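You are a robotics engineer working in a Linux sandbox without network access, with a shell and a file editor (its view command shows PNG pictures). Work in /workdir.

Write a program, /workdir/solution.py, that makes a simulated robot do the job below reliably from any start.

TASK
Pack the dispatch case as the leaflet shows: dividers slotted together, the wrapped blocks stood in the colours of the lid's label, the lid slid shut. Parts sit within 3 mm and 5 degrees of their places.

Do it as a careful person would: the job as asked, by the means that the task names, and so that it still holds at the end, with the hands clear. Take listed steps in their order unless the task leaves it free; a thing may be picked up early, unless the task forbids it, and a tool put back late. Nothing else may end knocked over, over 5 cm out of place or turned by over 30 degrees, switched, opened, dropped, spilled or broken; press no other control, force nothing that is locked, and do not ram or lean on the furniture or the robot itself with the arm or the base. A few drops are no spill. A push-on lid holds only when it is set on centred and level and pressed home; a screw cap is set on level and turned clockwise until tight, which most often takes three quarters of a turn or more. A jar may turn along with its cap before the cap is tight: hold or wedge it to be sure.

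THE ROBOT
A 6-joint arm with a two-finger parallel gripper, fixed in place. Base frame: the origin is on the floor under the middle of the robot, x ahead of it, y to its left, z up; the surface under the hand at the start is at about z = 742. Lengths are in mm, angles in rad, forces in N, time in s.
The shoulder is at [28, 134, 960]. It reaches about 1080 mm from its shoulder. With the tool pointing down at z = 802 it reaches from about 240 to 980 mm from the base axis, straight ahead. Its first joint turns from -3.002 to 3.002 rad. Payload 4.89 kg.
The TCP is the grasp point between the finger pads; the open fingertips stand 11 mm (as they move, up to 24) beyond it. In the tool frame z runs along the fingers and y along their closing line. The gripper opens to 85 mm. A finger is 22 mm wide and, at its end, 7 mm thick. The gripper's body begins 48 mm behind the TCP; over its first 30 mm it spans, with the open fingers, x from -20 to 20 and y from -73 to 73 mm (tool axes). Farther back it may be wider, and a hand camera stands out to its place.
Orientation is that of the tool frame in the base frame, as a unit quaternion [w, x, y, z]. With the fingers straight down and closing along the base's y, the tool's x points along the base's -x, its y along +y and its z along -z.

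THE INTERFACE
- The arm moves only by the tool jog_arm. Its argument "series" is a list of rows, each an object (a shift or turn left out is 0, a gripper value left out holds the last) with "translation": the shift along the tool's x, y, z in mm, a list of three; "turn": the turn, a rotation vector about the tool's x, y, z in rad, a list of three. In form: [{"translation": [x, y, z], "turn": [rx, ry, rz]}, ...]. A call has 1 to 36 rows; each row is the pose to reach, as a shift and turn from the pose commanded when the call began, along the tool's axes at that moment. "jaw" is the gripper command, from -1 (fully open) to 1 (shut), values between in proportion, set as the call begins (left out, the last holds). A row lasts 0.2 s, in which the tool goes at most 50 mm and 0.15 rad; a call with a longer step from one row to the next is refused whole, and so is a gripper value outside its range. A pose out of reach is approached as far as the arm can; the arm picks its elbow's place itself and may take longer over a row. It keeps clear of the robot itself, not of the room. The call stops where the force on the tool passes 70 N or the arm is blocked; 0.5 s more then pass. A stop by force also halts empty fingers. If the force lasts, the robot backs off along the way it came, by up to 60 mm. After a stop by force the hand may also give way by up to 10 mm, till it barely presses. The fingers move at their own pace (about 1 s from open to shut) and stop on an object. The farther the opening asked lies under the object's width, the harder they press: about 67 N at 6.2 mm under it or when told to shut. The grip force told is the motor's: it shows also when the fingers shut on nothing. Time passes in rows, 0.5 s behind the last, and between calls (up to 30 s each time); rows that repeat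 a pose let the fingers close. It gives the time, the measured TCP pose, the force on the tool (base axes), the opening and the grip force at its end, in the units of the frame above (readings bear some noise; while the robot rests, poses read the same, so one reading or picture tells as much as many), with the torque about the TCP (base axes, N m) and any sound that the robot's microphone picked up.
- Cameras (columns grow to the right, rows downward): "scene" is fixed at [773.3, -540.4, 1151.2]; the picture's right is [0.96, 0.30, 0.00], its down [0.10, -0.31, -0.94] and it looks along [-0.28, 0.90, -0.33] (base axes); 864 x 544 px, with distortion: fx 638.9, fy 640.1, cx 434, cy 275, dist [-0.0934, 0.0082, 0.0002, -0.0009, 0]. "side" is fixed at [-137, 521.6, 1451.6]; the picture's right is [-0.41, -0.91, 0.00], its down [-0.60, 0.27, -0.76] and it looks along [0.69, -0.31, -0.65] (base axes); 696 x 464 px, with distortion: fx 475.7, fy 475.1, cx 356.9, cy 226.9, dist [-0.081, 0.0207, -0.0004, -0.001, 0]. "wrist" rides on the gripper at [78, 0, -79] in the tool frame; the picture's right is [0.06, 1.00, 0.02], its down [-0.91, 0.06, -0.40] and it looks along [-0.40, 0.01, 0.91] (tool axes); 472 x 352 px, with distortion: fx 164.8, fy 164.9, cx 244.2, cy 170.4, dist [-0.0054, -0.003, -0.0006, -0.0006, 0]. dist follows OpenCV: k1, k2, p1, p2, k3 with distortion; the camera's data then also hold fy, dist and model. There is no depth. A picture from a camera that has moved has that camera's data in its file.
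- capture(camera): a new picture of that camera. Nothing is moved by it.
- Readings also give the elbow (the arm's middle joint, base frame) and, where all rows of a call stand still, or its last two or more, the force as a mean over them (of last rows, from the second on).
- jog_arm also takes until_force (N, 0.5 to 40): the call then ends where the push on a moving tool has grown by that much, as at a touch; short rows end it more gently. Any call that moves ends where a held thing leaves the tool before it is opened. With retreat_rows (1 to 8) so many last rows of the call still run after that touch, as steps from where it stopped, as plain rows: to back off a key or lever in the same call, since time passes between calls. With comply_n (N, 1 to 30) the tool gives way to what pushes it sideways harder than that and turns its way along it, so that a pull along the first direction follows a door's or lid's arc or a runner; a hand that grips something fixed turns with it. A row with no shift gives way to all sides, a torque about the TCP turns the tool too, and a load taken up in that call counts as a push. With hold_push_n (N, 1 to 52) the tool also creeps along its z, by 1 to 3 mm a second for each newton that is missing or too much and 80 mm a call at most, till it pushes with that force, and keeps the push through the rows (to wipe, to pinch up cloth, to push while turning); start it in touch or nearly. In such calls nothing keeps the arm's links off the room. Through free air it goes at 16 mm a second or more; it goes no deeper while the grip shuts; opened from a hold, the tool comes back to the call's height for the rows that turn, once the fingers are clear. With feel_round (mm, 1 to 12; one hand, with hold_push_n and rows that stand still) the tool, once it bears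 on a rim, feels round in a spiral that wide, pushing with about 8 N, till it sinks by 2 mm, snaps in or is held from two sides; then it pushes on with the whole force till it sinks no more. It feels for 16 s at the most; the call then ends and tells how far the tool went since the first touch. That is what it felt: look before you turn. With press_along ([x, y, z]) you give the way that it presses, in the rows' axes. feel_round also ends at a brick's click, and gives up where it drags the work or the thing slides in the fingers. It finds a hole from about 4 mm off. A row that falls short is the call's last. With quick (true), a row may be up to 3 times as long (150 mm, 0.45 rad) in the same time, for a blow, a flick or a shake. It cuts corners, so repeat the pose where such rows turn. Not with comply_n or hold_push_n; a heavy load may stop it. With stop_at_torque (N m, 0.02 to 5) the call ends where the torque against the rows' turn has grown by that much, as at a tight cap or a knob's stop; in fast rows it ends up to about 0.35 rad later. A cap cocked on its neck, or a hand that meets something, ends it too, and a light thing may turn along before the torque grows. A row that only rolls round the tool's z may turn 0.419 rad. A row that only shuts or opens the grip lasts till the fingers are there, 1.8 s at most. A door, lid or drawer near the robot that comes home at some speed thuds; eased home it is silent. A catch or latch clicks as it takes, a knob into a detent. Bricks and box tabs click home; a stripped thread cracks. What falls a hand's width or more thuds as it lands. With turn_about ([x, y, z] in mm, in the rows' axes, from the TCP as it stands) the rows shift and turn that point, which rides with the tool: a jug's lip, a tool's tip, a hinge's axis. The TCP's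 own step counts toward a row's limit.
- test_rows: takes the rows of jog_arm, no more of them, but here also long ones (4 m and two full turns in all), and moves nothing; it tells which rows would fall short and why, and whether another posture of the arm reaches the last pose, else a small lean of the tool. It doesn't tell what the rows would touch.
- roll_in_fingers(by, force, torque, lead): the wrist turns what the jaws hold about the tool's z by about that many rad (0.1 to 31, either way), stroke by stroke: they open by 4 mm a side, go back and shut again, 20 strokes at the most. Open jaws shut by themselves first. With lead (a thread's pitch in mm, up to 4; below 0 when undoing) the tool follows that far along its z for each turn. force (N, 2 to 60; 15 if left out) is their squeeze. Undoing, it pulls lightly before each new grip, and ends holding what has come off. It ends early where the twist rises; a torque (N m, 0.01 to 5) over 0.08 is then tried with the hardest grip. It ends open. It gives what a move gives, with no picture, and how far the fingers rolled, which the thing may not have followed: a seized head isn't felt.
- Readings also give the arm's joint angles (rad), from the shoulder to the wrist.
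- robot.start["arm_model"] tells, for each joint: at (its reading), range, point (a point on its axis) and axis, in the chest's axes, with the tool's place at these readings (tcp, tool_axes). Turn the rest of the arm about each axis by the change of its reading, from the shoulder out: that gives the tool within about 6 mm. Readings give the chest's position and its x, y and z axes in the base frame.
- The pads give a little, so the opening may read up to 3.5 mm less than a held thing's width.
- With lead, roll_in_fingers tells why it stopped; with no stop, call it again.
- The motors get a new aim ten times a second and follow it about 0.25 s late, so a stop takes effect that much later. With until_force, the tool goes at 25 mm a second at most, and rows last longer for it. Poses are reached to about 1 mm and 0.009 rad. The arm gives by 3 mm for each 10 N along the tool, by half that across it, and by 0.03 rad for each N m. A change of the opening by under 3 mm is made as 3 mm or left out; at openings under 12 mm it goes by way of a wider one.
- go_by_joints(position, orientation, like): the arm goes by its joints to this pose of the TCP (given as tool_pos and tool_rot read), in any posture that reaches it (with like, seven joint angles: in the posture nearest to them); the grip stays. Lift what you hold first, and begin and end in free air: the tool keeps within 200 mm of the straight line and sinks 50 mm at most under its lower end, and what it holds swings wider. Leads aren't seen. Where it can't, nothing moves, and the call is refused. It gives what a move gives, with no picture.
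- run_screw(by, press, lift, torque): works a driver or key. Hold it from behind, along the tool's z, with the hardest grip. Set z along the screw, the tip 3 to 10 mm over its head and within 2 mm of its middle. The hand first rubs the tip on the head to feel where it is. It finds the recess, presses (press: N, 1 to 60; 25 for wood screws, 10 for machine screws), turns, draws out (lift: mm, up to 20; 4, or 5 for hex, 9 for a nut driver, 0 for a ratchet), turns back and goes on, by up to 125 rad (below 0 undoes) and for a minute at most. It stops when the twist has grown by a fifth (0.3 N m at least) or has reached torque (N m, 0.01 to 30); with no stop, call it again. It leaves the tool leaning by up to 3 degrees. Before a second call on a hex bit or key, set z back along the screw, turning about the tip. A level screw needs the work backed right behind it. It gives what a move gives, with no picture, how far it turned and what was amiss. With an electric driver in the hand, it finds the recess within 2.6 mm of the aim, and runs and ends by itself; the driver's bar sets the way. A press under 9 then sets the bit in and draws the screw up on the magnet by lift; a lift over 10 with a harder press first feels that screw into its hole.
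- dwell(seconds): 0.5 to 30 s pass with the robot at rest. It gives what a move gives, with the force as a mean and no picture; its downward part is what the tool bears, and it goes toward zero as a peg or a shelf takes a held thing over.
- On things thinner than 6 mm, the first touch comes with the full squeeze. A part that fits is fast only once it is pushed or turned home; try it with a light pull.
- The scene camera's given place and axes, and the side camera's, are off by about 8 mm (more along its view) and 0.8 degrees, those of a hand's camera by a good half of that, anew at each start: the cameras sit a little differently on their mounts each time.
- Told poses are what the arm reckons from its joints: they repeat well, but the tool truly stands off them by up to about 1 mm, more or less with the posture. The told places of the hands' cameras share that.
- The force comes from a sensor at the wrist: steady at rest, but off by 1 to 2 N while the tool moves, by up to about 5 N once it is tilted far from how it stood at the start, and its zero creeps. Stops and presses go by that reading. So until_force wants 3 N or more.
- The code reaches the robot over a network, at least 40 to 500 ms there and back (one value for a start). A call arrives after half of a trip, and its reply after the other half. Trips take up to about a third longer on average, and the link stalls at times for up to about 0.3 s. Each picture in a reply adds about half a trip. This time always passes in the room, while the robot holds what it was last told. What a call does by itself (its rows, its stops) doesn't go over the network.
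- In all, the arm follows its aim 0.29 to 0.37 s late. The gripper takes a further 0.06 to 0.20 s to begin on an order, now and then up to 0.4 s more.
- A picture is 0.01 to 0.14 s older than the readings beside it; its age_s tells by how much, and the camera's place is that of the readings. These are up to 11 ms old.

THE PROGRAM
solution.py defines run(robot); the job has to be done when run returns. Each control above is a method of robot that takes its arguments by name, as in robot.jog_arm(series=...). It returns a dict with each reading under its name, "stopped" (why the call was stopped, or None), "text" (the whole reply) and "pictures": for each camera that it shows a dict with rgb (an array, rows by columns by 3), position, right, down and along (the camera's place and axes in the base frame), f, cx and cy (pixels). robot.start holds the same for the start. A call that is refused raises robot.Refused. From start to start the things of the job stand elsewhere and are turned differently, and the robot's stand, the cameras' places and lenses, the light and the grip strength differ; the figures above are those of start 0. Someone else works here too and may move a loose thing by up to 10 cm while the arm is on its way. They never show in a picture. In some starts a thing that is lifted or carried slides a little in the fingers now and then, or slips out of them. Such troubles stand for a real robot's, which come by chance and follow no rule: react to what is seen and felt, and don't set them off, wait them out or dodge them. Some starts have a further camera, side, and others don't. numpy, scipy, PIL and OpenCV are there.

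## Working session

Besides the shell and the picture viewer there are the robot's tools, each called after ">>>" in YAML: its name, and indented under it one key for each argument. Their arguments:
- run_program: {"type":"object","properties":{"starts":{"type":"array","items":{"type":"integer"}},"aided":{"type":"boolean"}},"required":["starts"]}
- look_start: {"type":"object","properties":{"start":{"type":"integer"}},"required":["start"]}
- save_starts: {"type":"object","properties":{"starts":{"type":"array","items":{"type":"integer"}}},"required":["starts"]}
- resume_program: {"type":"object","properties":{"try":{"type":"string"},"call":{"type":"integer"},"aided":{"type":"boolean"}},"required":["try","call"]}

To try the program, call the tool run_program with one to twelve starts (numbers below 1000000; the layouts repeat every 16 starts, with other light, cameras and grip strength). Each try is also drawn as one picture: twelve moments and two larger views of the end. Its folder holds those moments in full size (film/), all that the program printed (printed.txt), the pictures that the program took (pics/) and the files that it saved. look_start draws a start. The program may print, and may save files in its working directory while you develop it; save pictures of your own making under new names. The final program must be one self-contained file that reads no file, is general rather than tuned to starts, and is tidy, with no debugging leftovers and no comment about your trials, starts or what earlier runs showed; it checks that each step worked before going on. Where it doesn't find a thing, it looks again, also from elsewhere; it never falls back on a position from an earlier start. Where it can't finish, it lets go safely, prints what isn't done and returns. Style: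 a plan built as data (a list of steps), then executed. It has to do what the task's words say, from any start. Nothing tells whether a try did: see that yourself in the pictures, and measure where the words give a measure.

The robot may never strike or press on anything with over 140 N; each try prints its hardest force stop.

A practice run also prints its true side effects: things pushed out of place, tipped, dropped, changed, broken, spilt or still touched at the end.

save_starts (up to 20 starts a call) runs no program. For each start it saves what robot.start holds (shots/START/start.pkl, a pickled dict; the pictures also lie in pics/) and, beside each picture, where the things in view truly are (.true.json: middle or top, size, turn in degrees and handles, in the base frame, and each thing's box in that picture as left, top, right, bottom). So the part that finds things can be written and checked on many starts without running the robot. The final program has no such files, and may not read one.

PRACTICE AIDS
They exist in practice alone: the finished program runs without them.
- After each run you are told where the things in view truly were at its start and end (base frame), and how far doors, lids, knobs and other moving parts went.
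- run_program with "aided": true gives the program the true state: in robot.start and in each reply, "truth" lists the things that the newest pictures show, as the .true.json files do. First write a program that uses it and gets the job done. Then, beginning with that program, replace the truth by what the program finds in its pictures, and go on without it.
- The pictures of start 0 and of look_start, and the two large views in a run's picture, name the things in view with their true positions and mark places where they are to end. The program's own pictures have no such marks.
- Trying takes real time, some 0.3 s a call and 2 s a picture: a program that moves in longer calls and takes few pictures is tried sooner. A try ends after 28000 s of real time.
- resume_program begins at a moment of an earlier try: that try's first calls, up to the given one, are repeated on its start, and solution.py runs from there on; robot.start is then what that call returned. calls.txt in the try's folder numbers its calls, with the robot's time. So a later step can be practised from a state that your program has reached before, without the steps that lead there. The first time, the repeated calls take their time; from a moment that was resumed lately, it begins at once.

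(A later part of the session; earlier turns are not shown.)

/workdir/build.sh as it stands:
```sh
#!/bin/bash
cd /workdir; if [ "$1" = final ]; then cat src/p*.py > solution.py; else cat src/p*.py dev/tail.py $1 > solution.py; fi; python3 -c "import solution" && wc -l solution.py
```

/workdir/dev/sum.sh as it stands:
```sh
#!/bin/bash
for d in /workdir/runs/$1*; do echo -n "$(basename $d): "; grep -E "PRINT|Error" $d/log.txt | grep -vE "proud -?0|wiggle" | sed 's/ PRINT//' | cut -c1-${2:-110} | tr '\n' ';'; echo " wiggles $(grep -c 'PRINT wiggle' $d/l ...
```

```bash
cd /workdir && cat dev/lg.sh; dev/lg.sh 026_start4 125 175 '' 190 | head -110
```

```text
#!/bin/bash
# lg.sh run from to [pattern]
awk -v a=$2 -v b=$3 '{n=substr($1,2)+0; if(n>=a&&n<=b)print}' /workdir/runs/$1/log.txt | grep -E "${4:-.}" | sed -E "s/ t [0-9.]+//; s/: the force on the tool changed.*/ touch/; s/until_force/uf/; s/  +/ /g; s/, /,/g" | cut -c1-${5:-170}
[125] slot_divider 1474 8 [238.7,636.5,884.4] F [-0.3,0.5,-0.5] T [-0.05,-0.05,-0.02] op 12.7 0.1 
[126] travel 818 8 {'jaw': 1.0} [238.6,635.0,869.5] F [0.1,0.6,0.5] T [-0.06,0.01,0.0] op 0.0 18.8 
[127] fit check_case case [238.47 635.56 744.6 ] 176.8 d [ 0.04 -0.11 0. ] [ 0. 0. -0.] sc 0.9
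[127] fit divider_is_seated short [238.51 635.56 752.59] -93.2 d [0. 0.04 0. ] [0. 0. 0.] sc 0.81
[128] feel 1388 1 [238.7,635.2,861.9] F [0.5,1.0,-0.1] T [-0.15,0.07,0.0] op 0.0 18.5 
[129] feel 1389 22 {'uf': 8} [238.9,635.3,809.4] F [0.6,0.6,0.9] T [-0.09,0.09,0.0] op 0.0 13.1 stopped in row 19 touch
[130] feel 1391 5 [239.0,635.3,870.2] F [-0.1,0.4,0.3] T [-0.05,0.0,-0.03] op 0.0 18.4 
[130] PRINT short proud -0.4
[130] ===== slot in short divider 3
[131] travel 818 13 {'jaw': 0.48} [28.7,574.2,846.3] F [0.4,0.6,0.3] T [-0.07,0.04,0.0] op 22.0 0.0 
[133] travel 818 20 {'jaw': 0.48} [28.5,574.5,846.0] F [0.0,0.4,0.4] T [-0.04,0.0,0.0] op 22.0 0.0 
[134] fit inspect short brown [ 29.06 575.02 747.4 ] 177.4 d [-0.31 -0.47 -0.5 ] [0. 0. 2.] sc 0.87
[134] seen short [-0.31 -0.47 -0.5 ] 0.87
[134] tone short [-0.15 0.7 ] brown
[135] grasp 1185 4 [28.5,574.4,815.2] F [0.3,0.5,0.7] T [-0.06,0.04,0.0] op 22.0 0.0 
[136] grasp 1185 6 {'uf': 6} [28.9,574.8,791.2] F [0.0,0.9,0.6] T [-0.12,0.01,-0.01] op 22.0 0.0 
[137] close_on 1173 1 {'jaw': 1.0} [28.9,574.8,791.3] F [-0.04,0.67,0.84] T [-0.08,0.02,0.0] op 5.6 21.5 
[138] TRUTH short divider [29.0,575.0,785.0] -3.0 [769.0,802.0]
[138] INHAND [ 0.07 0.5 -1.53] 0
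[138] lift 1196 3 [28.9,574.6,810.8] F [-0.1,1.1,-0.1] T [-0.15,-0.01,-0.02] op 5.6 21.8 
[139] TRUTH short divider [204.0,638.0,868.0] 87.0 [851.0,884.0]
[139] travel 818 21 [203.6,637.5,893.0] F [-0.2,0.5,0.5] T [-0.06,-0.03,0.01] op 5.6 21.5 
[140] fit check_case case [238.6 635.54 744.6 ] 176.8 d [-0.13 0.01 0. ] [0. 0. 0.] sc 0.9
[140] fit check_held short brown [203.36 637.49 849.01] -93.6 d [-0. -0.27 0. ] [-0. -0. -3.] sc 0.53
[140] error [-0.02 -0.33 9.22] [ 0.56 0.88 -6.87]
[141] TRUTH short divider [204.0,638.0,859.0] 87.0 [842.0,875.0]
[141] correct 183 5 {'uf': 6} [203.6,637.5,884.1] F [0.21,0.81,0.69] T [-0.1,0.07,-0.02] op 5.6 21.3 
[142] fit check_case case [238.72 635.77 744.6 ] 176.8 d [-0.1 -0.23 0. ] [ 0. 0. -0.] sc 0.87
[142] fit check_held short brown [203.3 637.67 840.27] -93.0 d [-0. -0.35 0. ] [-0. -0. -2.] sc 0.51
[142] error [-0.1 -0.5 0.48] [0.35 0.4 3.35]
[143] TRUTH short divider [203.0,638.0,843.0] 87.0 [826.0,860.0]
[143] work_down 1447 9 {'uf': 8} [203.0,637.4,868.2] F [0.26,0.84,1.93] T [0.05,-0.01,-0.01] op 5.6 21.4 
[144] TRUTH short divider [204.0,638.0,833.0] 87.0 [807.0,860.0]
[144] SLID short [-1.3 -0.6 -3. ] 11
[144] work_down 1447 7 {'uf': 8} [203.3,636.4,857.3] F [0.21,-1.25,7.36] T [0.16,0.09,-0.04] op 6.0 21.3 
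[144] PRINT wiggle 0 2 0 6.7
[145] TRUTH long divider [240.0,656.0,769.0] 177.0 [753.0,786.0]
[145] TRUTH long divider [238.0,621.0,769.0] -3.0 [753.0,786.0]
[145] work_down 1455 12 [203.9,637.2,857.2] F [0.37,0.8,6.07] T [0.12,0.07,0.0] op 5.6 22.0 
[145] PRINT wiggle 0 2 1 5.4
[146] work_down 1455 12 [203.9,637.4,856.9] F [2.09,0.19,5.9] T [0.24,-0.01,-0.09] op 6.0 21.7 
[146] PRINT wiggle 0 2 -1 5.2
[147] work_down 1455 12 [203.6,637.3,856.9] F [-0.13,-0.83,6.59] T [0.27,-0.04,-0.01] op 5.6 21.3 
[147] PRINT wiggle 2 3 0 5.9
[148] work_down 1455 12 [202.9,637.1,855.8] F [0.37,0.04,1.58] T [-0.09,-0.05,-0.03] op 5.6 21.0 
[149] TRUTH short divider [204.0,640.0,830.0] 87.0 [800.0,859.0]
[149] SLID short [-1.5 -0.6 -3.5] 14
[149] work_down 1447 25 {'uf': 8} [203.2,638.2,853.8] F [-0.2,0.4,0.7] T [-0.03,-0.02,0.0] op 6.0 21.9 stopped in row 4 touch
[150] work_down 1449 4 [203.6,637.1,854.5] F [-1.59,0.41,4.76] T [0.15,0.02,0.01] op 6.0 22.2 
[150] PRINT wiggle 0 2 0 4.1
[151] work_down 1455 12 [204.5,637.5,854.3] F [0.88,0.9,5.93] T [0.14,0.02,-0.03] op 6.0 21.5 
[151] PRINT wiggle 0 2 1 5.2
[152] work_down 1455 12 [204.5,637.2,854.3] F [1.44,1.02,4.09] T [0.13,-0.03,-0.09] op 6.0 21.2 
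[152] PRINT wiggle 0 2 -1 3.4
[153] work_down 1455 12 [204.0,637.3,854.2] F [0.36,1.84,5.03] T [0.11,0.04,0.05] op 5.6 21.7 
[153] PRINT wiggle 2 3 0 4.3
[154] work_down 1455 12 [204.3,636.1,853.9] F [0.74,-1.22,5.15] T [0.19,-0.01,-0.05] op 6.0 21.7 
[154] PRINT wiggle -2 3 0 4.5
[155] work_down 1455 12 [204.1,637.4,853.7] F [0.63,2.64,5.01] T [0.08,0.08,0.02] op 6.0 21.4 
[155] PRINT wiggle 3 3 1 4.3
[156] work_down 1455 12 [203.9,636.5,853.3] F [1.0,-0.98,5.5] T [0.13,0.06,-0.05] op 6.0 22.1 
[156] PRINT wiggle -3 3 -1 4.8
[157] work_down 1455 12 [203.7,636.9,853.1] F [0.01,2.3,3.5] T [-0.08,0.03,0.02] op 6.0 21.5 
[158] slot_divider 1471 7 {'uf': 10} [203.9,637.1,884.9] F [0.2,0.3,0.4] T [-0.04,0.04,-0.02] op 6.0 21.9 
[158] PRINT slot in short divider 3: the divider doesn't go in
[159] TRUTH short divider [204.0,639.0,895.0] 87.0 [865.0,925.0]
[159] rise 803 2 [204.1,637.3,919.7] F [0.3,0.8,0.2] T [-0.1,0.06,-0.01] op 6.0 21.6 
[160] TRUTH short divider [79.0,567.0,906.0] -1.0 [877.0,936.0]
[160] SLID short [-2.2 0.3 2.3] 15
[160] travel 818 16 [76.8,567.1,935.6] F [0.5,0.53,0.65] T [-0.05,0.16,0.0] op 5.6 21.6 
[162] TRUTH short divider [239.0,562.0,906.0] -17.0 [876.0,936.0]
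[162] travel 818 9 [237.3,562.6,935.1] F [0.28,0.57,0.53] T [-0.11,-0.02,-0.02] op 5.6 21.7 
[164] TRUTH short divider [399.0,557.0,906.0] -31.0 [876.0,936.0]
[164] travel 818 9 [397.1,558.0,935.0] F [0.81,0.77,0.26] T [-0.13,0.07,-0.01] op 5.6 21.6 
[166] TRUTH short divider [548.0,552.0,906.0] -41.0 [875.0,936.0]
[166] travel 818 9 [547.0,554.0,934.6] F [0.26,0.77,0.76] T [-0.09,-0.03,0.01] op 5.6 21.1 
[168] TRUTH short divider [698.0,548.0,905.0] -49.0 [875.0,935.0]
[168] travel 818 9 [696.6,549.6,934.2] F [0.33,0.39,0.35] T [-0.06,0.0,0.0] op 5.6 21.5 
[170] TRUTH short divider [662.0,564.0,906.0] 43.0 [870.0,942.0]
[170] SLID short [-1.5 -0.6 1.8] 23
[170] travel 818 17 [657.4,560.7,934.6] F [0.32,0.3,-0.37] T [-0.01,0.09,0.02] op 5.6 21.1 
[172] TRUTH short divider [460.0,571.0,906.0] 55.0 [870.0,942.0]
[172] travel 818 10 [456.7,566.8,934.9] F [-0.27,0.08,-0.04] T [-0.02,0.04,0.01] op 5.6 21.5 
[174] TRUTH short divider [259.0,577.0,907.0] 71.0 [871.0,943.0]
[174] travel 818 10 [257.5,571.8,935.7] F [0.03,0.58,-0.31] T [-0.01,0.07,0.01] op 5.6 21.1 
```

```bash
cd /workdir && grep -n "TRUTH.*case" runs/026_start8/log.txt | head; grep -n PRINT runs/026_start8/log.txt | head -30
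```

```text
1:[0] TRUTH dispatch case [575.0, 199.0, 776.0] -79.0 [735.0, 818.0]
104:[67] TRUTH dispatch case [638.0, 247.0, 776.0] -80.0 [735.0, 818.0]
339:[205] TRUTH dispatch case [640.0, 245.0, 776.0] -81.0 [735.0, 818.0]
70:[45] PRINT slot in long divider 1: the part has slipped out of the fingers
107:[68] PRINT slot in long divider 1: the case is not where it was
153:[97] PRINT slot in long divider 1: the part has slipped out of the fingers
214:[133] PRINT wiggle 0 2 0 7.0
216:[134] PRINT wiggle 0 2 1 6.1
218:[135] PRINT wiggle 0 2 -1 6.7
234:[145] PRINT long proud -0.5
272:[167] PRINT long proud -0.7
311:[189] PRINT short proud -0.7
338:[204] PRINT wiggle 0 2 0 5.0
355:[215] PRINT short proud -0.6
392:[237] PRINT short proud -0.7
393:[237] PRINT The case is packed and shut.
```

```bash
cd /workdir && ./build.sh
```

```text
1796 solution.py
```

>>> run_program:
  starts: [18,19,21,70,41,26,27,31]
  aided: true

```text
start 18: the program ran to its end; ended at 1229 s after 696 calls; force stops 0; side effects: none; picture: runs/027_start18/film.png
truly, at the start (base frame, mm): dispatch case middle [303.0, 761.0, 777.0], turned -12.0 degrees; long divider middle [16.0, 650.0, 757.0], turned -3.0 degrees; long divider middle [24.0, 788.0, 757.0], turned -3.0 degrees; short divider middle [22.0, 753.0, 757.0], turned -3.0 degrees; short divider middle [18.0, 684.0, 757.0], turned -3.0 degrees; short divider middle [20.0, 719.0, 757.0], turned -3.0 degrees; copper wrapped block middle [476.0, 528.0, 766.0], turned 137.0 degrees; silver wrapped block middle [540.0, 850.0, 766.0], turned 120.0 degrees; dark wrapped block middle [513.0, 641.0, 766.0], turned 127.0 degrees; silver wrapped block middle [381.0, 597.0, 766.0], turned -112.0 degrees; dark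 wrapped block middle [593.0, 613.0, 766.0], turned -23.0 degrees; copper wrapped block middle [413.0, 538.0, 766.0], turned 93.0 degrees; copper wrapped block middle [143.0, 733.0, 766.0], turned -158.0 degrees; dark wrapped block middle [405.0, 663.0, 766.0], turned 145.0 degrees; silver wrapped block middle [546.0, 745.0, 766.0], turned -114.0 degrees; dark wrapped block middle [372.0, 524.0, 766.0], turned -172.0 degrees
truly, at the end (base frame, mm): dispatch case middle [301.0, 761.0, 777.0], turned -13.0 degrees; long divider middle [298.0, 744.0, 761.0], turned -12.0 degrees; long divider middle [305.0, 778.0, 761.0], turned -13.0 degrees; short divider middle [267.0, 769.0, 761.0], turned 78.0 degrees; short divider middle [301.0, 761.0, 761.0], turned 78.0 degrees; short divider middle [336.0, 754.0, 761.0], turned 78.0 degrees; copper wrapped block middle [284.0, 765.0, 773.0], turned 167.0 degrees; silver wrapped block middle [310.0, 724.0, 773.0], turned 167.0 degrees; dark wrapped block middle [353.0, 750.0, 773.0], turned 77.0 degrees; silver wrapped block middle [243.0, 738.0, 773.0], turned -12.0 degrees; dark wrapped block middle [251.0, 772.0, 773.0], turned -102.0 degrees; copper wrapped block middle [318.0, 757.0, 773.0], turned 167.0 degrees; copper wrapped block middle [257.0, 809.0, 773.0], turned 167.0 degrees; dark wrapped block middle [325.0, 791.0, 773.0], turned 168.0 degrees; silver wrapped block middle [359.0, 785.0, 773.0], turned -103.0 degrees; dark wrapped block middle [276.0, 731.0, 773.0], turned -102.0 degrees
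[696]The case is packed and shut. cpu 63

start 19: the program ran to its end; ended at 1537 s after 784 calls; force stops 0; side effects: none; picture: runs/027_start19/film.png
truly, at the start (base frame, mm): dispatch case middle [338.0, 756.0, 788.0], turned 22.0 degrees; long divider middle [135.0, 749.0, 767.0], turned -4.0 degrees; long divider middle [128.0, 642.0, 767.0], turned -4.0 degrees; short divider middle [137.0, 785.0, 767.0], turned -4.0 degrees; short divider middle [123.0, 679.0, 767.0], turned -4.0 degrees; short divider middle [133.0, 713.0, 767.0], turned -4.0 degrees; copper wrapped block middle [721.0, 543.0, 776.0], turned 81.0 degrees; silver wrapped block middle [481.0, 841.0, 776.0], turned -128.0 degrees; dark wrapped block middle [460.0, 544.0, 776.0], turned 86.0 degrees; silver wrapped block middle [520.0, 611.0, 776.0], turned 176.0 degrees; dark wrapped block middle [645.0, 631.0, 776.0], turned -26.0 degrees; copper wrapped block middle [597.0, 664.0, 776.0], turned 153.0 degrees; copper wrapped block middle [603.0, 518.0, 776.0], turned -172.0 degrees; dark wrapped block middle [740.0, 744.0, 776.0], turned 139.0 degrees; silver wrapped block middle [594.0, 594.0, 776.0], turned 53.0 degrees; dark wrapped block middle [578.0, 754.0, 776.0], turned -160.0 degrees
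truly, at the end (base frame, mm): dispatch case middle [329.0, 753.0, 788.0], turned 21.0 degrees; long divider middle [336.0, 736.0, 771.0], turned 21.0 degrees; long divider middle [323.0, 769.0, 771.0], turned 21.0 degrees; short divider middle [296.0, 739.0, 771.0], turned 111.0 degrees; short divider middle [329.0, 753.0, 771.0], turned 111.0 degrees; short divider middle [363.0, 766.0, 771.0], turned 111.0 degrees; copper wrapped block middle [312.0, 747.0, 784.0], turned 111.0 degrees; silver wrapped block middle [360.0, 726.0, 784.0], turned -70.0 degrees; dark wrapped block middle [280.0, 734.0, 784.0], turned 21.0 degrees; silver wrapped block middle [293.0, 700.0, 784.0], turned 111.0 degrees; dark wrapped block middle [334.0, 793.0, 784.0], turned 21.0 degrees; copper wrapped block middle [266.0, 767.0, 784.0], turned 111.0 degrees; copper wrapped block middle [348.0, 759.0, 784.0], turned 111.0 degrees; dark wrapped block middle [326.0, 713.0, 784.0], turned -159.0 degrees; silver wrapped block middle [367.0, 807.0, 784.0], turned 111.0 degrees; dark wrapped block middle [381.0, 772.0, 784.0], turned -159.0 degrees
[784]The case is packed and shut. cpu 65

start 21: the program ran to its end; ended at 1601 s after 784 calls; force stops 0; side effects: none; picture: runs/027_start21/film.png
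truly, at the start (base frame, mm): dispatch case middle [316.0, 716.0, 783.0], turned 18.0 degrees; long divider middle [134.0, 733.0, 763.0], turned -3.0 degrees; long divider middle [136.0, 767.0, 763.0], turned -3.0 degrees; short divider middle [116.0, 611.0, 759.0], turned -2.0 degrees; short divider middle [131.0, 666.0, 763.0], turned -3.0 degrees; short divider middle [133.0, 699.0, 763.0], turned -3.0 degrees; copper wrapped block middle [638.0, 787.0, 771.0], turned -96.0 degrees; silver wrapped block middle [738.0, 660.0, 771.0], turned 72.0 degrees; dark wrapped block middle [723.0, 499.0, 771.0], turned -80.0 degrees; silver wrapped block middle [494.0, 670.0, 771.0], turned 143.0 degrees; dark wrapped block middle [588.0, 578.0, 771.0], turned -171.0 degrees; copper wrapped block middle [429.0, 762.0, 771.0], turned -94.0 degrees; copper wrapped block middle [577.0, 658.0, 771.0], turned -126.0 degrees; dark wrapped block middle [709.0, 730.0, 771.0], turned -10.0 degrees; silver wrapped block middle [688.0, 628.0, 771.0], turned 178.0 degrees; dark wrapped block middle [561.0, 742.0, 771.0], turned -61.0 degrees
truly, at the end (base frame, mm): dispatch case middle [315.0, 718.0, 783.0], turned 18.0 degrees; long divider middle [321.0, 701.0, 767.0], turned 18.0 degrees; long divider middle [310.0, 734.0, 767.0], turned 18.0 degrees; short divider middle [282.0, 707.0, 767.0], turned 108.0 degrees; short divider middle [315.0, 717.0, 767.0], turned 109.0 degrees; short divider middle [347.0, 727.0, 767.0], turned 108.0 degrees; copper wrapped block middle [331.0, 723.0, 779.0], turned -161.0 degrees; silver wrapped block middle [341.0, 691.0, 779.0], turned 108.0 degrees; dark wrapped block middle [363.0, 733.0, 779.0], turned -161.0 degrees; silver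 wrapped block middle [287.0, 743.0, 779.0], turned -162.0 degrees; dark wrapped block middle [268.0, 702.0, 779.0], turned 108.0 degrees; copper wrapped block middle [256.0, 734.0, 779.0], turned -71.0 degrees; copper wrapped block middle [299.0, 713.0, 779.0], turned -161.0 degrees; dark wrapped block middle [309.0, 680.0, 779.0], turned 19.0 degrees; silver wrapped block middle [352.0, 766.0, 779.0], turned -72.0 degrees; dark wrapped block middle [320.0, 756.0, 779.0], turned 19.0 degrees
[784]The case is packed and shut. cpu 59

start 70: the program ran to its end; ended at 994 s after 374 calls; force stops 0; side effects: none; picture: runs/027_start70/film.png
truly, at the start (base frame, mm): dispatch case middle [277.0, 640.0, 787.0], turned 101.0 degrees; long divider middle [0.0, 510.0, 767.0], turned 1.0 degrees; long divider middle [-1.0, 578.0, 767.0], turned -179.0 degrees; short divider middle [-2.0, 612.0, 767.0], turned 1.0 degrees; short divider middle [-1.0, 544.0, 767.0], turned 1.0 degrees; short divider middle [-2.0, 646.0, 767.0], turned -179.0 degrees; copper wrapped block middle [501.0, 424.0, 775.0], turned 103.0 degrees; silver wrapped block middle [156.0, 555.0, 775.0], turned 23.0 degrees; dark wrapped block middle [576.0, 600.0, 775.0], turned 39.0 degrees; silver wrapped block middle [549.0, 723.0, 775.0], turned -103.0 degrees; dark wrapped block middle [425.0, 399.0, 775.0], turned -25.0 degrees; copper wrapped block middle [353.0, 526.0, 775.0], turned 116.0 degrees; copper wrapped block middle [437.0, 485.0, 775.0], turned 142.0 degrees; dark wrapped block middle [512.0, 490.0, 775.0], turned -128.0 degrees; silver wrapped block middle [84.0, 608.0, 775.0], turned 138.0 degrees; dark wrapped block middle [455.0, 573.0, 775.0],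 turned 159.0 degrees
truly, at the end (base frame, mm): dispatch case middle [277.0, 639.0, 787.0], turned 102.0 degrees; long divider middle [260.0, 635.0, 771.0], turned 102.0 degrees; long divider middle [293.0, 642.0, 771.0], turned -78.0 degrees; short divider middle [341.0, 654.0, 799.0], turned 11.0 degrees; short divider middle [276.0, 639.0, 771.0], turned 12.0 degrees; short divider middle [283.0, 605.0, 771.0], turned -168.0 degrees; copper wrapped block middle [501.0, 424.0, 775.0], turned 103.0 degrees; silver wrapped block middle [156.0, 555.0, 775.0], turned 23.0 degrees; dark wrapped block middle [576.0, 600.0, 775.0], turned 39.0 degrees; silver wrapped block middle [549.0, 723.0, 775.0], turned -103.0 degrees; dark wrapped block middle [425.0, 399.0, 775.0], turned -25.0 degrees; copper wrapped block middle [353.0, 526.0, 775.0], turned 116.0 degrees; copper wrapped block middle [437.0, 485.0, 775.0], turned 142.0 degrees; dark wrapped block middle [512.0, 490.0, 775.0], turned -128.0 degrees; silver wrapped block middle [85.0, 607.0, 775.0], turned 135.0 degrees; dark wrapped block middle [455.0, 573.0, 775.0], turned 159.0 degrees
[374]Not done: slot in short divider 3; stand block 1 of row 1; stand block 2 of row 1; stand block 3 of row 1; sta cpu 226

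start 41: the program ran to its end; ended at 1174 s after 722 calls; force stops 0; side effects: none; picture: runs/027_start41/film.png
truly, at the start (base frame, mm): dispatch case middle [227.0, 751.0, 782.0], turned -21.0 degrees; long divider middle [12.0, 728.0, 761.0], turned -5.0 degrees; long divider middle [15.0, 764.0, 761.0], turned -5.0 degrees; short divider middle [8.0, 620.0, 761.0], turned -5.0 degrees; short divider middle [6.0, 657.0, 761.0], turned -5.0 degrees; short divider middle [9.0, 692.0, 761.0], turned -5.0 degrees; copper wrapped block middle [609.0, 633.0, 770.0], turned 33.0 degrees; silver wrapped block middle [520.0, 629.0, 770.0], turned 168.0 degrees; dark wrapped block middle [471.0, 557.0, 770.0], turned -122.0 degrees; silver wrapped block middle [544.0, 533.0, 770.0], turned 118.0 degrees; dark wrapped block middle [303.0, 612.0, 770.0], turned 24.0 degrees; copper wrapped block middle [469.0, 723.0, 770.0], turned 115.0 degrees; copper wrapped block middle [416.0, 695.0, 770.0], turned 50.0 degrees; dark wrapped block middle [444.0, 484.0, 770.0], turned -157.0 degrees; silver wrapped block middle [400.0, 836.0, 770.0], turned -118.0 degrees; dark wrapped block middle [387.0, 609.0, 770.0], turned -67.0 degrees
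truly, at the end (base frame, mm): dispatch case middle [226.0, 752.0, 782.0], turned -21.0 degrees; long divider middle [220.0, 735.0, 765.0], turned -21.0 degrees; long divider middle [233.0, 769.0, 765.0], turned -21.0 degrees; short divider middle [260.0, 739.0, 765.0], turned -111.0 degrees; short divider middle [227.0, 751.0, 765.0], turned 69.0 degrees; short divider middle [192.0, 765.0, 765.0], turned 69.0 degrees; copper wrapped block middle [244.0, 746.0, 778.0], turned 69.0 degrees; silver wrapped block middle [289.0, 767.0, 778.0], turned 159.0 degrees; dark wrapped block middle [256.0, 779.0, 778.0], turned -112.0 degrees; silver wrapped block middle [223.0, 793.0, 778.0], turned 159.0 degrees; dark wrapped block middle [276.0, 732.0, 778.0], turned -21.0 degrees; copper wrapped block middle [210.0, 759.0, 778.0], turned 159.0 degrees; copper wrapped block middle [189.0, 806.0, 778.0], turned 68.0 degrees; dark wrapped block middle [197.0, 725.0, 778.0], turned 159.0 degrees; silver wrapped block middle [164.0, 738.0, 778.0], turned -111.0 degrees; dark wrapped block middle [176.0, 771.0, 778.0], turned 69.0 degrees
[722]The case is packed and shut. cpu 89

start 26: the program ran to its end; ended at 1280 s after 745 calls; force stops 0; side effects: none; picture: runs/027_start26/film.png
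truly, at the start (base frame, mm): dispatch case middle [291.0, 717.0, 779.0], turned -3.0 degrees; long divider middle [100.0, 759.0, 759.0], turned -4.0 degrees; long divider middle [95.0, 690.0, 759.0], turned 176.0 degrees; short divider middle [93.0, 656.0, 759.0], turned -4.0 degrees; short divider middle [97.0, 724.0, 759.0], turned 176.0 degrees; short divider middle [102.0, 793.0, 759.0], turned -4.0 degrees; copper wrapped block middle [640.0, 512.0, 767.0], turned 178.0 degrees; silver wrapped block middle [672.0, 801.0, 767.0], turned 114.0 degrees; dark wrapped block middle [556.0, 553.0, 767.0], turned 106.0 degrees; silver wrapped block middle [635.0, 673.0, 767.0], turned 25.0 degrees; dark wrapped block middle [544.0, 793.0, 767.0], turned 69.0 degrees; copper wrapped block middle [500.0, 598.0, 767.0], turned -10.0 degrees; copper wrapped block middle [612.0, 765.0, 767.0], turned -138.0 degrees; dark wrapped block middle [689.0, 621.0, 767.0], turned 174.0 degrees; silver wrapped block middle [673.0, 691.0, 767.0], turned -62.0 degrees; dark wrapped block middle [483.0, 711.0, 767.0], turned -164.0 degrees
truly, at the end (base frame, mm): dispatch case middle [291.0, 717.0, 779.0], turned -3.0 degrees; long divider middle [292.0, 734.0, 763.0], turned -3.0 degrees; long divider middle [290.0, 700.0, 763.0], turned 177.0 degrees; short divider middle [325.0, 716.0, 763.0], turned 87.0 degrees; short divider middle [290.0, 718.0, 763.0], turned -93.0 degrees; short divider middle [257.0, 719.0, 763.0], turned 87.0 degrees; copper wrapped block middle [307.0, 717.0, 775.0], turned 177.0 degrees; silver wrapped block middle [306.0, 683.0, 775.0], turned 177.0 degrees; dark wrapped block middle [342.0, 714.0, 775.0], turned 177.0 degrees; silver wrapped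 block middle [275.0, 753.0, 775.0], turned 87.0 degrees; dark wrapped block middle [271.0, 684.0, 775.0], turned 87.0 degrees; copper wrapped block middle [239.0, 756.0, 775.0], turned -3.0 degrees; copper wrapped block middle [340.0, 680.0, 775.0], turned -93.0 degrees; dark wrapped block middle [238.0, 720.0, 775.0], turned 177.0 degrees; silver wrapped block middle [237.0, 686.0, 775.0], turned -3.0 degrees; dark wrapped block middle [309.0, 752.0, 775.0], turned -93.0 degrees
[745]The case is packed and shut. cpu 64

start 27: the program ran to its end; ended at 1564 s after 718 calls; force stops 0; side effects: none; picture: runs/027_start27/film.png
truly, at the start (base frame, mm): dispatch case middle [585.0, 319.0, 774.0], turned -44.0 degrees; long divider middle [425.0, 517.0, 754.0], turned 137.0 degrees; long divider middle [379.0, 467.0, 754.0], turned -43.0 degrees; short divider middle [333.0, 417.0, 754.0], turned -43.0 degrees; short divider middle [356.0, 442.0, 754.0], turned -43.0 degrees; short divider middle [402.0, 492.0, 754.0], turned 137.0 degrees; copper wrapped block middle [571.0, 79.0, 763.0], turned -97.0 degrees; silver wrapped block middle [805.0, 147.0, 763.0], turned -95.0 degrees; dark wrapped block middle [697.0, -2.0, 763.0], turned 68.0 degrees; silver wrapped block middle [632.0, 23.0, 763.0], turned -63.0 degrees; dark wrapped block middle [741.0, 168.0, 763.0], turned -41.0 degrees; copper wrapped block middle [758.0, 232.0, 763.0], turned -150.0 degrees; copper wrapped block middle [777.0, 28.0, 763.0], turned 19.0 degrees; dark wrapped block middle [711.0, 272.0, 763.0], turned 158.0 degrees; silver wrapped block middle [636.0, 158.0, 763.0], turned 163.0 degrees; dark wrapped block middle [577.0, 195.0, 763.0], turned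 -103.0 degrees
truly, at the end (base frame, mm): dispatch case middle [584.0, 320.0, 774.0], turned -44.0 degrees; long divider middle [596.0, 332.0, 758.0], turned 136.0 degrees; long divider middle [572.0, 307.0, 758.0], turned -44.0 degrees; short divider middle [609.0, 296.0, 758.0], turned 46.0 degrees; short divider middle [584.0, 320.0, 758.0], turned 46.0 degrees; short divider middle [560.0, 343.0, 758.0], turned -133.0 degrees; copper wrapped block middle [599.0, 259.0, 770.0], turned 48.0 degrees; silver wrapped block middle [645.0, 308.0, 770.0], turned -44.0 degrees; dark wrapped block middle [621.0, 333.0, 770.0], turned 136.0 degrees; silver wrapped block middle [524.0, 331.0, 770.0], turned -42.0 degrees; dark wrapped block middle [620.0, 283.0, 770.0], turned -44.0 degrees; copper wrapped block middle [571.0, 379.0, 770.0], turned -134.0 degrees; copper wrapped block middle [573.0, 331.0, 770.0], turned 46.0 degrees; dark wrapped block middle [547.0, 354.0, 770.0], turned 136.0 degrees; silver wrapped block middle [595.0, 355.0, 770.0], turned -133.0 degrees; dark wrapped block middle [548.0, 307.0, 770.0], turned -134.0 degrees
[718]The case is packed and shut. cpu 90

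start 31: the program ran to its end; ended at 1357 s after 718 calls; force stops 0; side effects: none; picture: runs/027_start31/film.png
truly, at the start (base frame, mm): dispatch case middle [170.0, 782.0, 779.0], turned 16.0 degrees; long divider middle [-14.0, 763.0, 759.0], turned -1.0 degrees; long divider middle [-14.0, 797.0, 759.0], turned -1.0 degrees; short divider middle [-16.0, 662.0, 759.0], turned -1.0 degrees; short divider middle [-15.0, 696.0, 759.0], turned -1.0 degrees; short divider middle [-1.0, 729.0, 759.0], turned -1.0 degrees; copper wrapped block middle [331.0, 780.0, 768.0], turned -78.0 degrees; silver wrapped block middle [345.0, 733.0, 768.0], turned -131.0 degrees; dark wrapped block middle [512.0, 835.0, 768.0], turned 84.0 degrees; silver wrapped block middle [578.0, 771.0, 768.0], turned -178.0 degrees; dark wrapped block middle [519.0, 610.0, 768.0], turned -27.0 degrees; copper wrapped block middle [362.0, 676.0, 768.0], turned 12.0 degrees; copper wrapped block middle [432.0, 687.0, 768.0], turned 75.0 degrees; dark wrapped block middle [386.0, 803.0, 768.0], turned -133.0 degrees; silver wrapped block middle [577.0, 677.0, 768.0], turned -136.0 degrees; dark wrapped block middle [278.0, 681.0, 768.0], turned -53.0 degrees
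truly, at the end (base frame, mm): dispatch case middle [167.0, 783.0, 779.0], turned 17.0 degrees; long divider middle [172.0, 767.0, 763.0], turned 16.0 degrees; long divider middle [163.0, 799.0, 763.0], turned 16.0 degrees; short divider middle [135.0, 773.0, 763.0], turned 107.0 degrees; short divider middle [167.0, 783.0, 763.0], turned 106.0 degrees; short divider middle [200.0, 791.0, 763.0], turned 106.0 degrees; copper wrapped block middle [183.0, 787.0, 775.0], turned -74.0 degrees; silver wrapped block middle [206.0, 829.0, 775.0], turned -73.0 degrees; dark wrapped block middle [159.0, 746.0, 775.0], turned 107.0 degrees; silver wrapped block middle [192.0, 755.0, 775.0], turned -163.0 degrees; dark wrapped block middle [216.0, 798.0, 775.0], turned 17.0 degrees; copper wrapped block middle [150.0, 779.0, 775.0], turned 107.0 degrees; copper wrapped block middle [110.0, 800.0, 775.0], turned 106.0 degrees; dark wrapped block middle [173.0, 820.0, 775.0], turned -74.0 degrees; silver wrapped block middle [141.0, 811.0, 775.0], turned -73.0 degrees; dark wrapped block middle [118.0, 769.0, 775.0], turned -73.0 degrees
[718]The case is packed and shut. cpu 61
```

```bash
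cd /workdir; dev/sum.sh 027 900; grep -E "PRINT|SLID|TRUTH short|=====" runs/027_start70/log.txt | tail -50 | cut -c1-170
```

```text
027_start18: [687] lid [60.1  0.2 -0.4] 0.94 0.64;[689] lid [60.1  0.2 -0.5] 0.94 0.63;[696] lid [ 0.6  0.7 -0.6] 0.97 0.66;[696] The case is packed and shut.; wiggles 0
027_start19: [775] lid [64.8 -0.4  0.5] 0.87 0.67;[777] lid [64.9 -0.3  0.5] 0.88 0.67;[784] lid [ 0.6 -0.3 -0.5] 0.92 0.67;[784] The case is packed and shut.; wiggles 1
027_start21: [775] lid [57.4  0.  -0.2] 0.91 0.69;[777] lid [57.4  0.  -0.2] 0.91 0.7;[784] lid [ 0.5  0.9 -0.5] 0.94 0.69;[784] The case is packed and shut.; wiggles 8
027_start26: [736] lid [59.6 -1.   0.1] 0.89 0.68;[738] lid [59.6 -1.   0.1] 0.9 0.68;[745] lid [ 0.5 -0.7 -0.3] 0.92 0.73;[745] The case is packed and shut.; wiggles 1
027_start27: [129] slot in short divider 3: no such part is to be seen;[391] stand block 2 of row 2: the block doesn't go in;[709] lid [57.6  0.6 -0.3] 0.91 0.62;[711] lid [57.6  0.6 -0.4] 0.91 0.62;[718] lid [ 0.5  0.6 -0.5] 0.94 0.69;[718] The case is packed and shut.; wiggles 2
027_start31: [709] lid [55.7  0.4 -0.3] 0.94 0.7;[711] lid [55.7  0.4 -0.4] 0.94 0.69;[718] lid [ 0.5  0.3 -0.5] 0.97 0.71;[718] The case is packed and shut.; wiggles 10
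027_start41: [91] slot in short divider 1: the arm was stopped on its way;[713] lid [66.2  0.1 -0.6] 0.91 0.68;[715] lid [66.2  0.1 -0.7] 0.91 0.67;[722] lid [ 0.6  0.5 -0.4] 0.95 0.68;[722] The case is packed and shut.; wiggles 0
027_start70: [114] slot in short divider 2: the arm was stopped on its way;[161] slot in short divider 2: the part is not where it was;[210] slot in short divider 3: the part is not where it was;[231] slot in short divider 3: no such part is to be seen;[281] slot in short divider 3: the part is not where it was;[302] slot in short divider 3: no such part is to be seen;[352] slot in short divider 3: the part is not where it was;[373] slot in short divider 3: no such part is to be seen;[374] Not done: slot in short divider 3; stand block 1 of row 1; stand block 2 of row 1; stand block 3 of row 1; stand block 4 of row 1; stand block 1 of row 2; stand block 2 of row 2; stand block 3 of row 2; stand block 4 of row 2; stand block 1 of row 3; stand block 2 of row 3; stand block 3 of row 3; stand block 4 of row 3; enter the lid in its grooves; slide the lid shut; wiggles 1
[0] TRUTH short divider [-2.0, 646.0, 767.0] -179.0 [751.0, 783.0]
[0] ===== find the parts and read the label
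[37] ===== slot in long divider 1
[60] PRINT long proud -0.4
[60] ===== slot in long divider 2
[82] PRINT long proud -0.5
[82] ===== slot in short divider 1
[90] TRUTH short divider [-2.0, 645.0, 787.0] -179.0 [771.0, 803.0]
[91] TRUTH short divider [284.0, 607.0, 866.0] -168.0 [850.0, 883.0]
[93] TRUTH short divider [284.0, 607.0, 857.0] -169.0 [841.0, 873.0]
[96] TRUTH short divider [284.0, 606.0, 839.0] -169.0 [823.0, 856.0]
[97] TRUTH short divider [284.0, 607.0, 827.0] -169.0 [811.0, 844.0]
[98] TRUTH short divider [284.0, 606.0, 781.0] -169.0 [765.0, 797.0]
[99] TRUTH short divider [283.0, 606.0, 771.0] -169.0 [755.0, 787.0]
[105] PRINT short proud -0.5
[105] ===== slot in short divider 2
[113] TRUTH short divider [-1.0, 613.0, 787.0] 1.0 [771.0, 803.0]
[114] TRUTH short divider [50.0, 618.0, 762.0] 37.0 [747.0, 777.0]
[114] SLID short [-52.1   4.2 130.9] 82
[114] PRINT slot in short divider 2: the arm was stopped on its way
[115] TRUTH short divider [55.0, 619.0, 761.0] 41.0 [747.0, 775.0]
[143] ===== slot in short divider 2
[151] TRUTH short divider [55.0, 619.0, 781.0] 42.0 [768.0, 795.0]
[152] TRUTH short divider [342.0, 653.0, 863.0] 20.0 [811.0, 916.0]
[152] SLID short [-0.4  1.   0.8] 89
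[155] TRUTH short divider [342.0, 653.0, 799.0] 21.0 [747.0, 851.0]
[156] TRUTH short divider [341.0, 654.0, 799.0] 11.0 [747.0, 851.0]
[161] PRINT slot in short divider 2: the part is not where it was
[182] ===== slot in short divider 2
[190] TRUTH short divider [-1.0, 543.0, 787.0] 1.0 [771.0, 803.0]
[191] TRUTH short divider [278.0, 639.0, 867.0] 11.0 [851.0, 883.0]
[193] TRUTH short divider [277.0, 641.0, 857.0] 12.0 [841.0, 873.0]
[196] TRUTH short divider [277.0, 639.0, 842.0] 12.0 [826.0, 858.0]
[196] PRINT wiggle 0 2 0 4.7
[198] TRUTH short divider [277.0, 639.0, 828.0] 12.0 [811.0, 844.0]
[199] TRUTH short divider [277.0, 639.0, 773.0] 12.0 [757.0, 789.0]
[206] PRINT short proud -0.4
[206] ===== slot in short divider 3
[210] PRINT slot in short divider 3: the part is not where it was
[231] ===== slot in short divider 3
[231] PRINT slot in short divider 3: no such part is to be seen
[277] ===== slot in short divider 3
[281] PRINT slot in short divider 3: the part is not where it was
[302] ===== slot in short divider 3
[302] PRINT slot in short divider 3: no such part is to be seen
[348] ===== slot in short divider 3
[352] PRINT slot in short divider 3: the part is not where it was
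[373] ===== slot in short divider 3
[373] PRINT slot in short divider 3: no such part is to be seen
[374] PRINT Not done: slot in short divider 3; stand block 1 of row 1; stand block 2 of row 1; stand block 3 of row 1; stand block 4 of row 1; stand block 1 of row 2; sta
```

View /workdir/runs/027_start70/film.png

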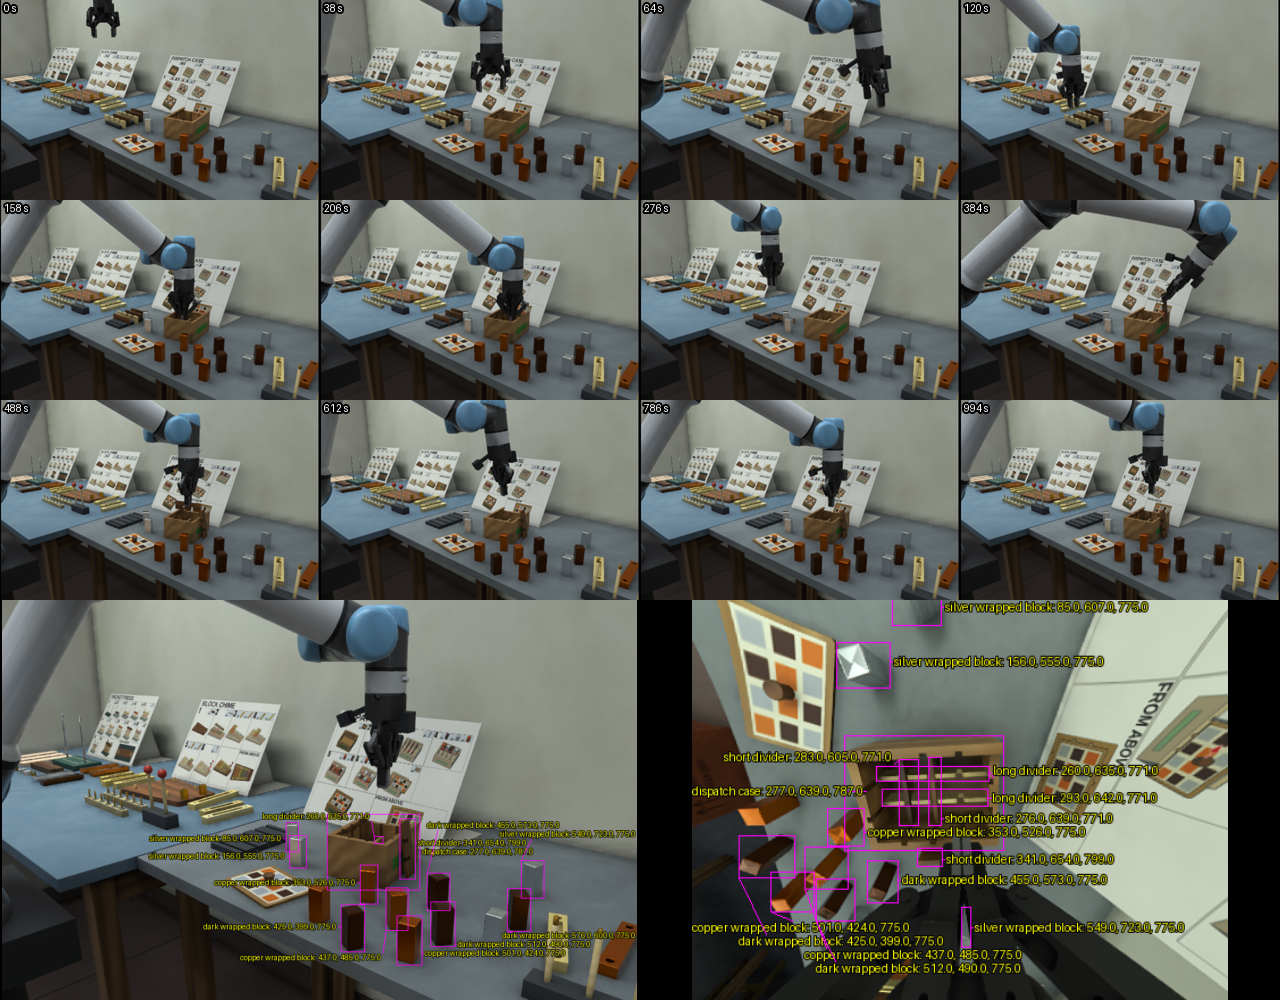

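```bash
cd /workdir && dev/lg.sh 027_start70 113 162 '' 200 | grep -v "^\[1[12][0-9]\] travel"| head -90;  dev/lg.sh 027_start70 206 281 'fit|seen|PRINT|short' 200
```

```text
[113] TRUTH short divider [-1.0,613.0,787.0] 1.0 [771.0,803.0]
[113] INHAND [-0.74 0.57 -1.05] 0
[113] lift 1196 3 [-2.0,612.2,814.3] F [0.7,-0.9,-1.9] T [0.12,0.1,0.01] op 5.7 42.2 
[114] TRUTH short divider [50.0,618.0,762.0] 37.0 [747.0,777.0]
[114] SLID short [-52.1 4.2 130.9] 82
[114] PRINT slot in short divider 2: the arm was stopped on its way
[115] TRUTH short divider [55.0,619.0,761.0] 41.0 [747.0,775.0]
[115] let_go 1204 1 {'jaw': 0.69} [-2.0,611.9,921.7] F [0.65,-1.3,-0.73] T [0.18,0.11,0.01] op 12.7 0.1 
[130] travel 818 10 [294.8,584.6,937.2] F [0.21,-0.36,-0.46] T [0.06,0.06,0.04] op 12.7 0.1 
[132] travel 818 10 [75.0,594.5,936.6] F [0.97,-0.58,-0.82] T [0.09,0.22,0.05] op 12.7 0.1 
[134] travel 818 21 [54.9,618.2,897.1] F [1.4,-0.4,-0.4] T [0.06,0.18,-0.02] op 12.7 0.0 
[136] travel 818 16 [55.5,617.6,897.0] F [0.7,-1.2,-1.1] T [0.19,0.11,0.01] op 12.7 0.0 
[138] travel 818 17 [55.2,617.9,896.5] F [0.6,-0.6,-1.2] T [0.09,0.11,0.03] op 12.7 0.0 
[140] travel 818 16 [55.1,618.0,896.8] F [1.0,-1.0,-0.7] T [0.14,0.15,0.02] op 12.7 0.1 
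[141] fit find_fallen short [ 64.9 606.32 758.69] -89.0 d [0.09 0.19 0.32] [-0. 1. -9.] sc 0.8
[141] fit find_fallen short [ 65.47 606.43 749.64] -138.4 d [-0.44 0. 0.16] [-0. 31. 0.] sc 0.36
[141] STOCK 30.6 z 746.7 scale 0.972 mount [ 3.91 -0.82 -2.82] [ 1.5 2.19 -1.69]
[141] case [276.87 639.42 746.72] 101.4 1.0 0.89
[141] leaflet [132.48 782.3 746.72] -2.6 1.0 0.85
[141] lid [192.01 449.64 746.72] 171.3 1.0 0.91
[141] short brown [ -0.85 543.41 750.33] 0.8 1.0 0.74
[141] block copper [353.04 525.19 746.72] 25.3 1.0 0.64
[141] block copper [437.3 484.2 746.72] 52.4 1.0 0.62
[141] block dark [454.44 572.67 746.72] 70.6 1.0 0.6
[141] block dark [575.76 599.28 746.72] 37.8 1.0 0.58
[141] block copper [340.9 420.85 746.72] 11.3 1.0 0.57
[141] block dark [425.19 398.08 746.72] 63.2 1.0 0.57
[141] block dark [512.22 489.72 746.72] 52.9 1.0 0.55
[141] block copper [501.37 423.5 746.72] 13.9 1.0 0.54
[141] block silver [ 85.45 606.07 746.72] 46.5 1.0 0.51
[141] block silver [156.23 554.34 746.72] 24.4 1.0 0.47
[141] block silver [548.92 722.16 746.72] 77.3 1.0 0.42
[141] block silver [577.45 518.46 746.72] 4.1 1.0 0.38
[141] short brown [ 64.9 606.32 758.69] -89.0 0.14 0.8
[142] travel 818 33 {'jaw': 1.0} [276.9,638.9,871.0] F [0.3,-0.4,-0.1] T [0.05,0.05,0.03] op 0.0 36.7 
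[143] fit check_case case [276.97 639.49 746.72] 101.4 d [ 0.04 -0.11 0. ] [ 0. 0. -0.] sc 0.91
[143] fit divider_is_seated short [276.95 639.6 754.5 ] -168.6 d [ 0. -0.11 0. ] [0. 0. 0.] sc 0.2
[143] ===== slot in short divider 2
[144] travel 818 25 {'jaw': -0.13} [25.2,588.5,845.6] F [0.3,0.4,0.7] T [-0.11,0.05,-0.02] op 48.1 0.1 
[146] travel 818 22 {'jaw': -0.13} [25.3,588.4,845.1] F [0.7,-0.1,0.8] T [-0.06,0.13,0.04] op 48.1 0.2 
[147] fit inspect short brown [ 65. 606.09 758.69] -89.4 d [ 0.08 0.02 -0.24] [-1. -8. -1.] sc 0.75
[147] seen short [ 0.08 0.02 -0.24] 0.75
[147] tone short [-0.3 0.75] brown
[148] grasp 1185 4 [25.2,588.4,813.9] F [-0.5,-0.2,0.2] T [-0.01,-0.05,-0.05] op 48.1 0.0 
[149] grasp 1185 6 {'uf': 6} [25.0,588.6,790.3] F [-0.3,0.3,1.3] T [-0.14,0.01,-0.07] op 48.1 0.0 
[150] close_on 1173 1 {'jaw': 0.32} [25.1,588.5,790.3] F [-0.32,0.46,1.64] T [-0.2,0.03,-0.09] op 32.0 16.8 
[151] TRUTH short divider [55.0,619.0,781.0] 42.0 [768.0,795.0]
[151] INHAND [0.02 0.84 0.51] 82
[151] lift 1196 3 [25.4,588.4,810.7] F [0.3,0.2,-0.5] T [0.0,-0.01,-0.03] op 32.0 17.3 
[152] TRUTH short divider [342.0,653.0,863.0] 20.0 [811.0,916.0]
[152] TRUTH silver wrapped block [85.0,607.0,775.0] 135.0 [747.0,804.0]
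[152] SLID short [-0.4 1. 0.8] 89
[152] travel 818 21 [358.3,655.3,912.7] F [2.3,-1.3,-0.9] T [0.14,0.27,-0.08] op 32.0 16.9 
[153] fit check_case case [276.44 639.44 746.72] 101.4 d [0.06 0.53 0. ] [ 0. 0. -1.] sc 0.91
[153] fit check_held short brown [344.89 636. 863.09] -78.7 d [-0.5 -0.43 0.21] [0. 0. 9.] sc 0.59
[154] set_down 1252 1 [358.5,655.3,910.8] F [2.7,-2.7,-0.6] T [0.28,0.29,-0.24] op 32.0 17.5 
[155] TRUTH short divider [342.0,653.0,799.0] 21.0 [747.0,851.0]
[155] set_down 1253 23 {'uf': 4} [358.1,655.0,848.6] F [2.5,-1.6,2.2] T [0.17,0.32,-0.14] op 32.0 17.6 
[156] TRUTH short divider [341.0,654.0,799.0] 11.0 [747.0,851.0]
[156] let_go 1204 1 {'jaw': 0.01} [358.0,655.0,847.5] F [2.2,-1.54,0.07] T [0.14,0.21,-0.1] op 42.4 0.2 
[157] set_down 1257 5 [358.3,655.2,886.8] F [1.8,-1.5,-1.5] T [0.13,0.3,-0.13] op 42.4 0.1 
[158] travel 818 14 {'jaw': 0.49} [331.8,667.7,912.2] F [-0.2,-0.8,-1.6] T [-0.04,-0.04,0.09] op 22.4 0.1 
[160] travel 818 16 {'jaw': 0.49} [331.3,667.6,912.2] F [0.8,-0.8,-0.9] T [0.02,0.1,0.01] op 22.4 0.0 
[161] fit inspect short brown [344.56 636.16 798.49] -79.1 d [ 0.05 -0.4 -0.58] [-8. -1. 0.] sc 0.42
[161] seen short [ 0.05 -0.4 -0.58] 0.42
[161] PRINT slot in short divider 2: the part is not where it was
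[162] rise 803 1 [331.3,667.6,922.1] F [-0.2,-0.6,-2.2] T [-0.15,-0.06,0.07] op 22.4 0.0 
[206] PRINT short proud -0.4
[206] ===== slot in short divider 3
[210] fit inspect short brown [-175.23 650.59 743.9 ] -91.2 d [ 4.2 -2.4 -6.19] [ 0. 0. -3.] sc 0.4
[210] seen short [ 4.2 -2.4 -6.19] 0.4
[210] PRINT slot in short divider 3: the part is not where it was
[231] fit check_case case [276.96 638.6 746.72] 101.6 d [ 0.06 -0.17 0. ] [ 0. 0. -0.] sc 0.88
[231] fit divider_is_seated short [270.06 672.07 754.5 ] -168.4 d [ 0. -0.14 0. ] [0. 0. 0.] sc 0.13
[231] ===== slot in short divider 3
[231] PRINT slot in short divider 3: no such part is to be seen
[258] fit find_fallen short [229.55 644.03 776.67] -77.6 d [-1.52 -9.17 32.89] [-2929. -53. 24.] sc 0.38
[258] fit find_fallen short [228.32 641.64 749.64] 102.1 d [0. 0. 0.] [ 0. 0. -0.] sc 0.0
[266] fit find_fallen short [-193.68 634.93 821.44] -97.1 d [ 1.54 2.48 -2.34] [70. 20. 89.] sc 0.26
[266] fit find_fallen short [-188.97 633.02 749.64] 90.5 d [-0.08 0. 2.83] [ 0. -33. -0.] sc 0.21
[275] fit find_fallen short [-162.66 634.68 796.6 ] -90.3 d [ 0.2 10.23 32.73] [2999. -63. -52.] sc 0.39
[275] fit find_fallen short [-163.75 632.79 749.64] -91.1 d [2.69 0. 0.16] [ 0. -3. -0.] sc 0.15
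[275] short brown [-172.3 656.02 750.02] 89.0 1.0 0.28
[275] short brown [816.91 551.21 750.49] 88.7 1.0 0.53
[277] fit check_case case [276.95 638.79 746.72] 101.6 d [ 0.29 -0.35 0. ] [ 0. 0. -0.] sc 0.89
[277] fit divider_is_seated short [270.08 672.16 754.5 ] -168.4 d [ 0. -0.04 0. ] [0. 0. 0.] sc 0.19
[277] ===== slot in short divider 3
[281] fit inspect short brown [818.06 554.41 744.22] -91.0 d [-3.23 1.07 -6.27] [0. 0. 5.] sc 0.57
[281] seen short [-3.23 1.07 -6.27] 0.57
[281] PRINT slot in short divider 3: the part is not where it was
```

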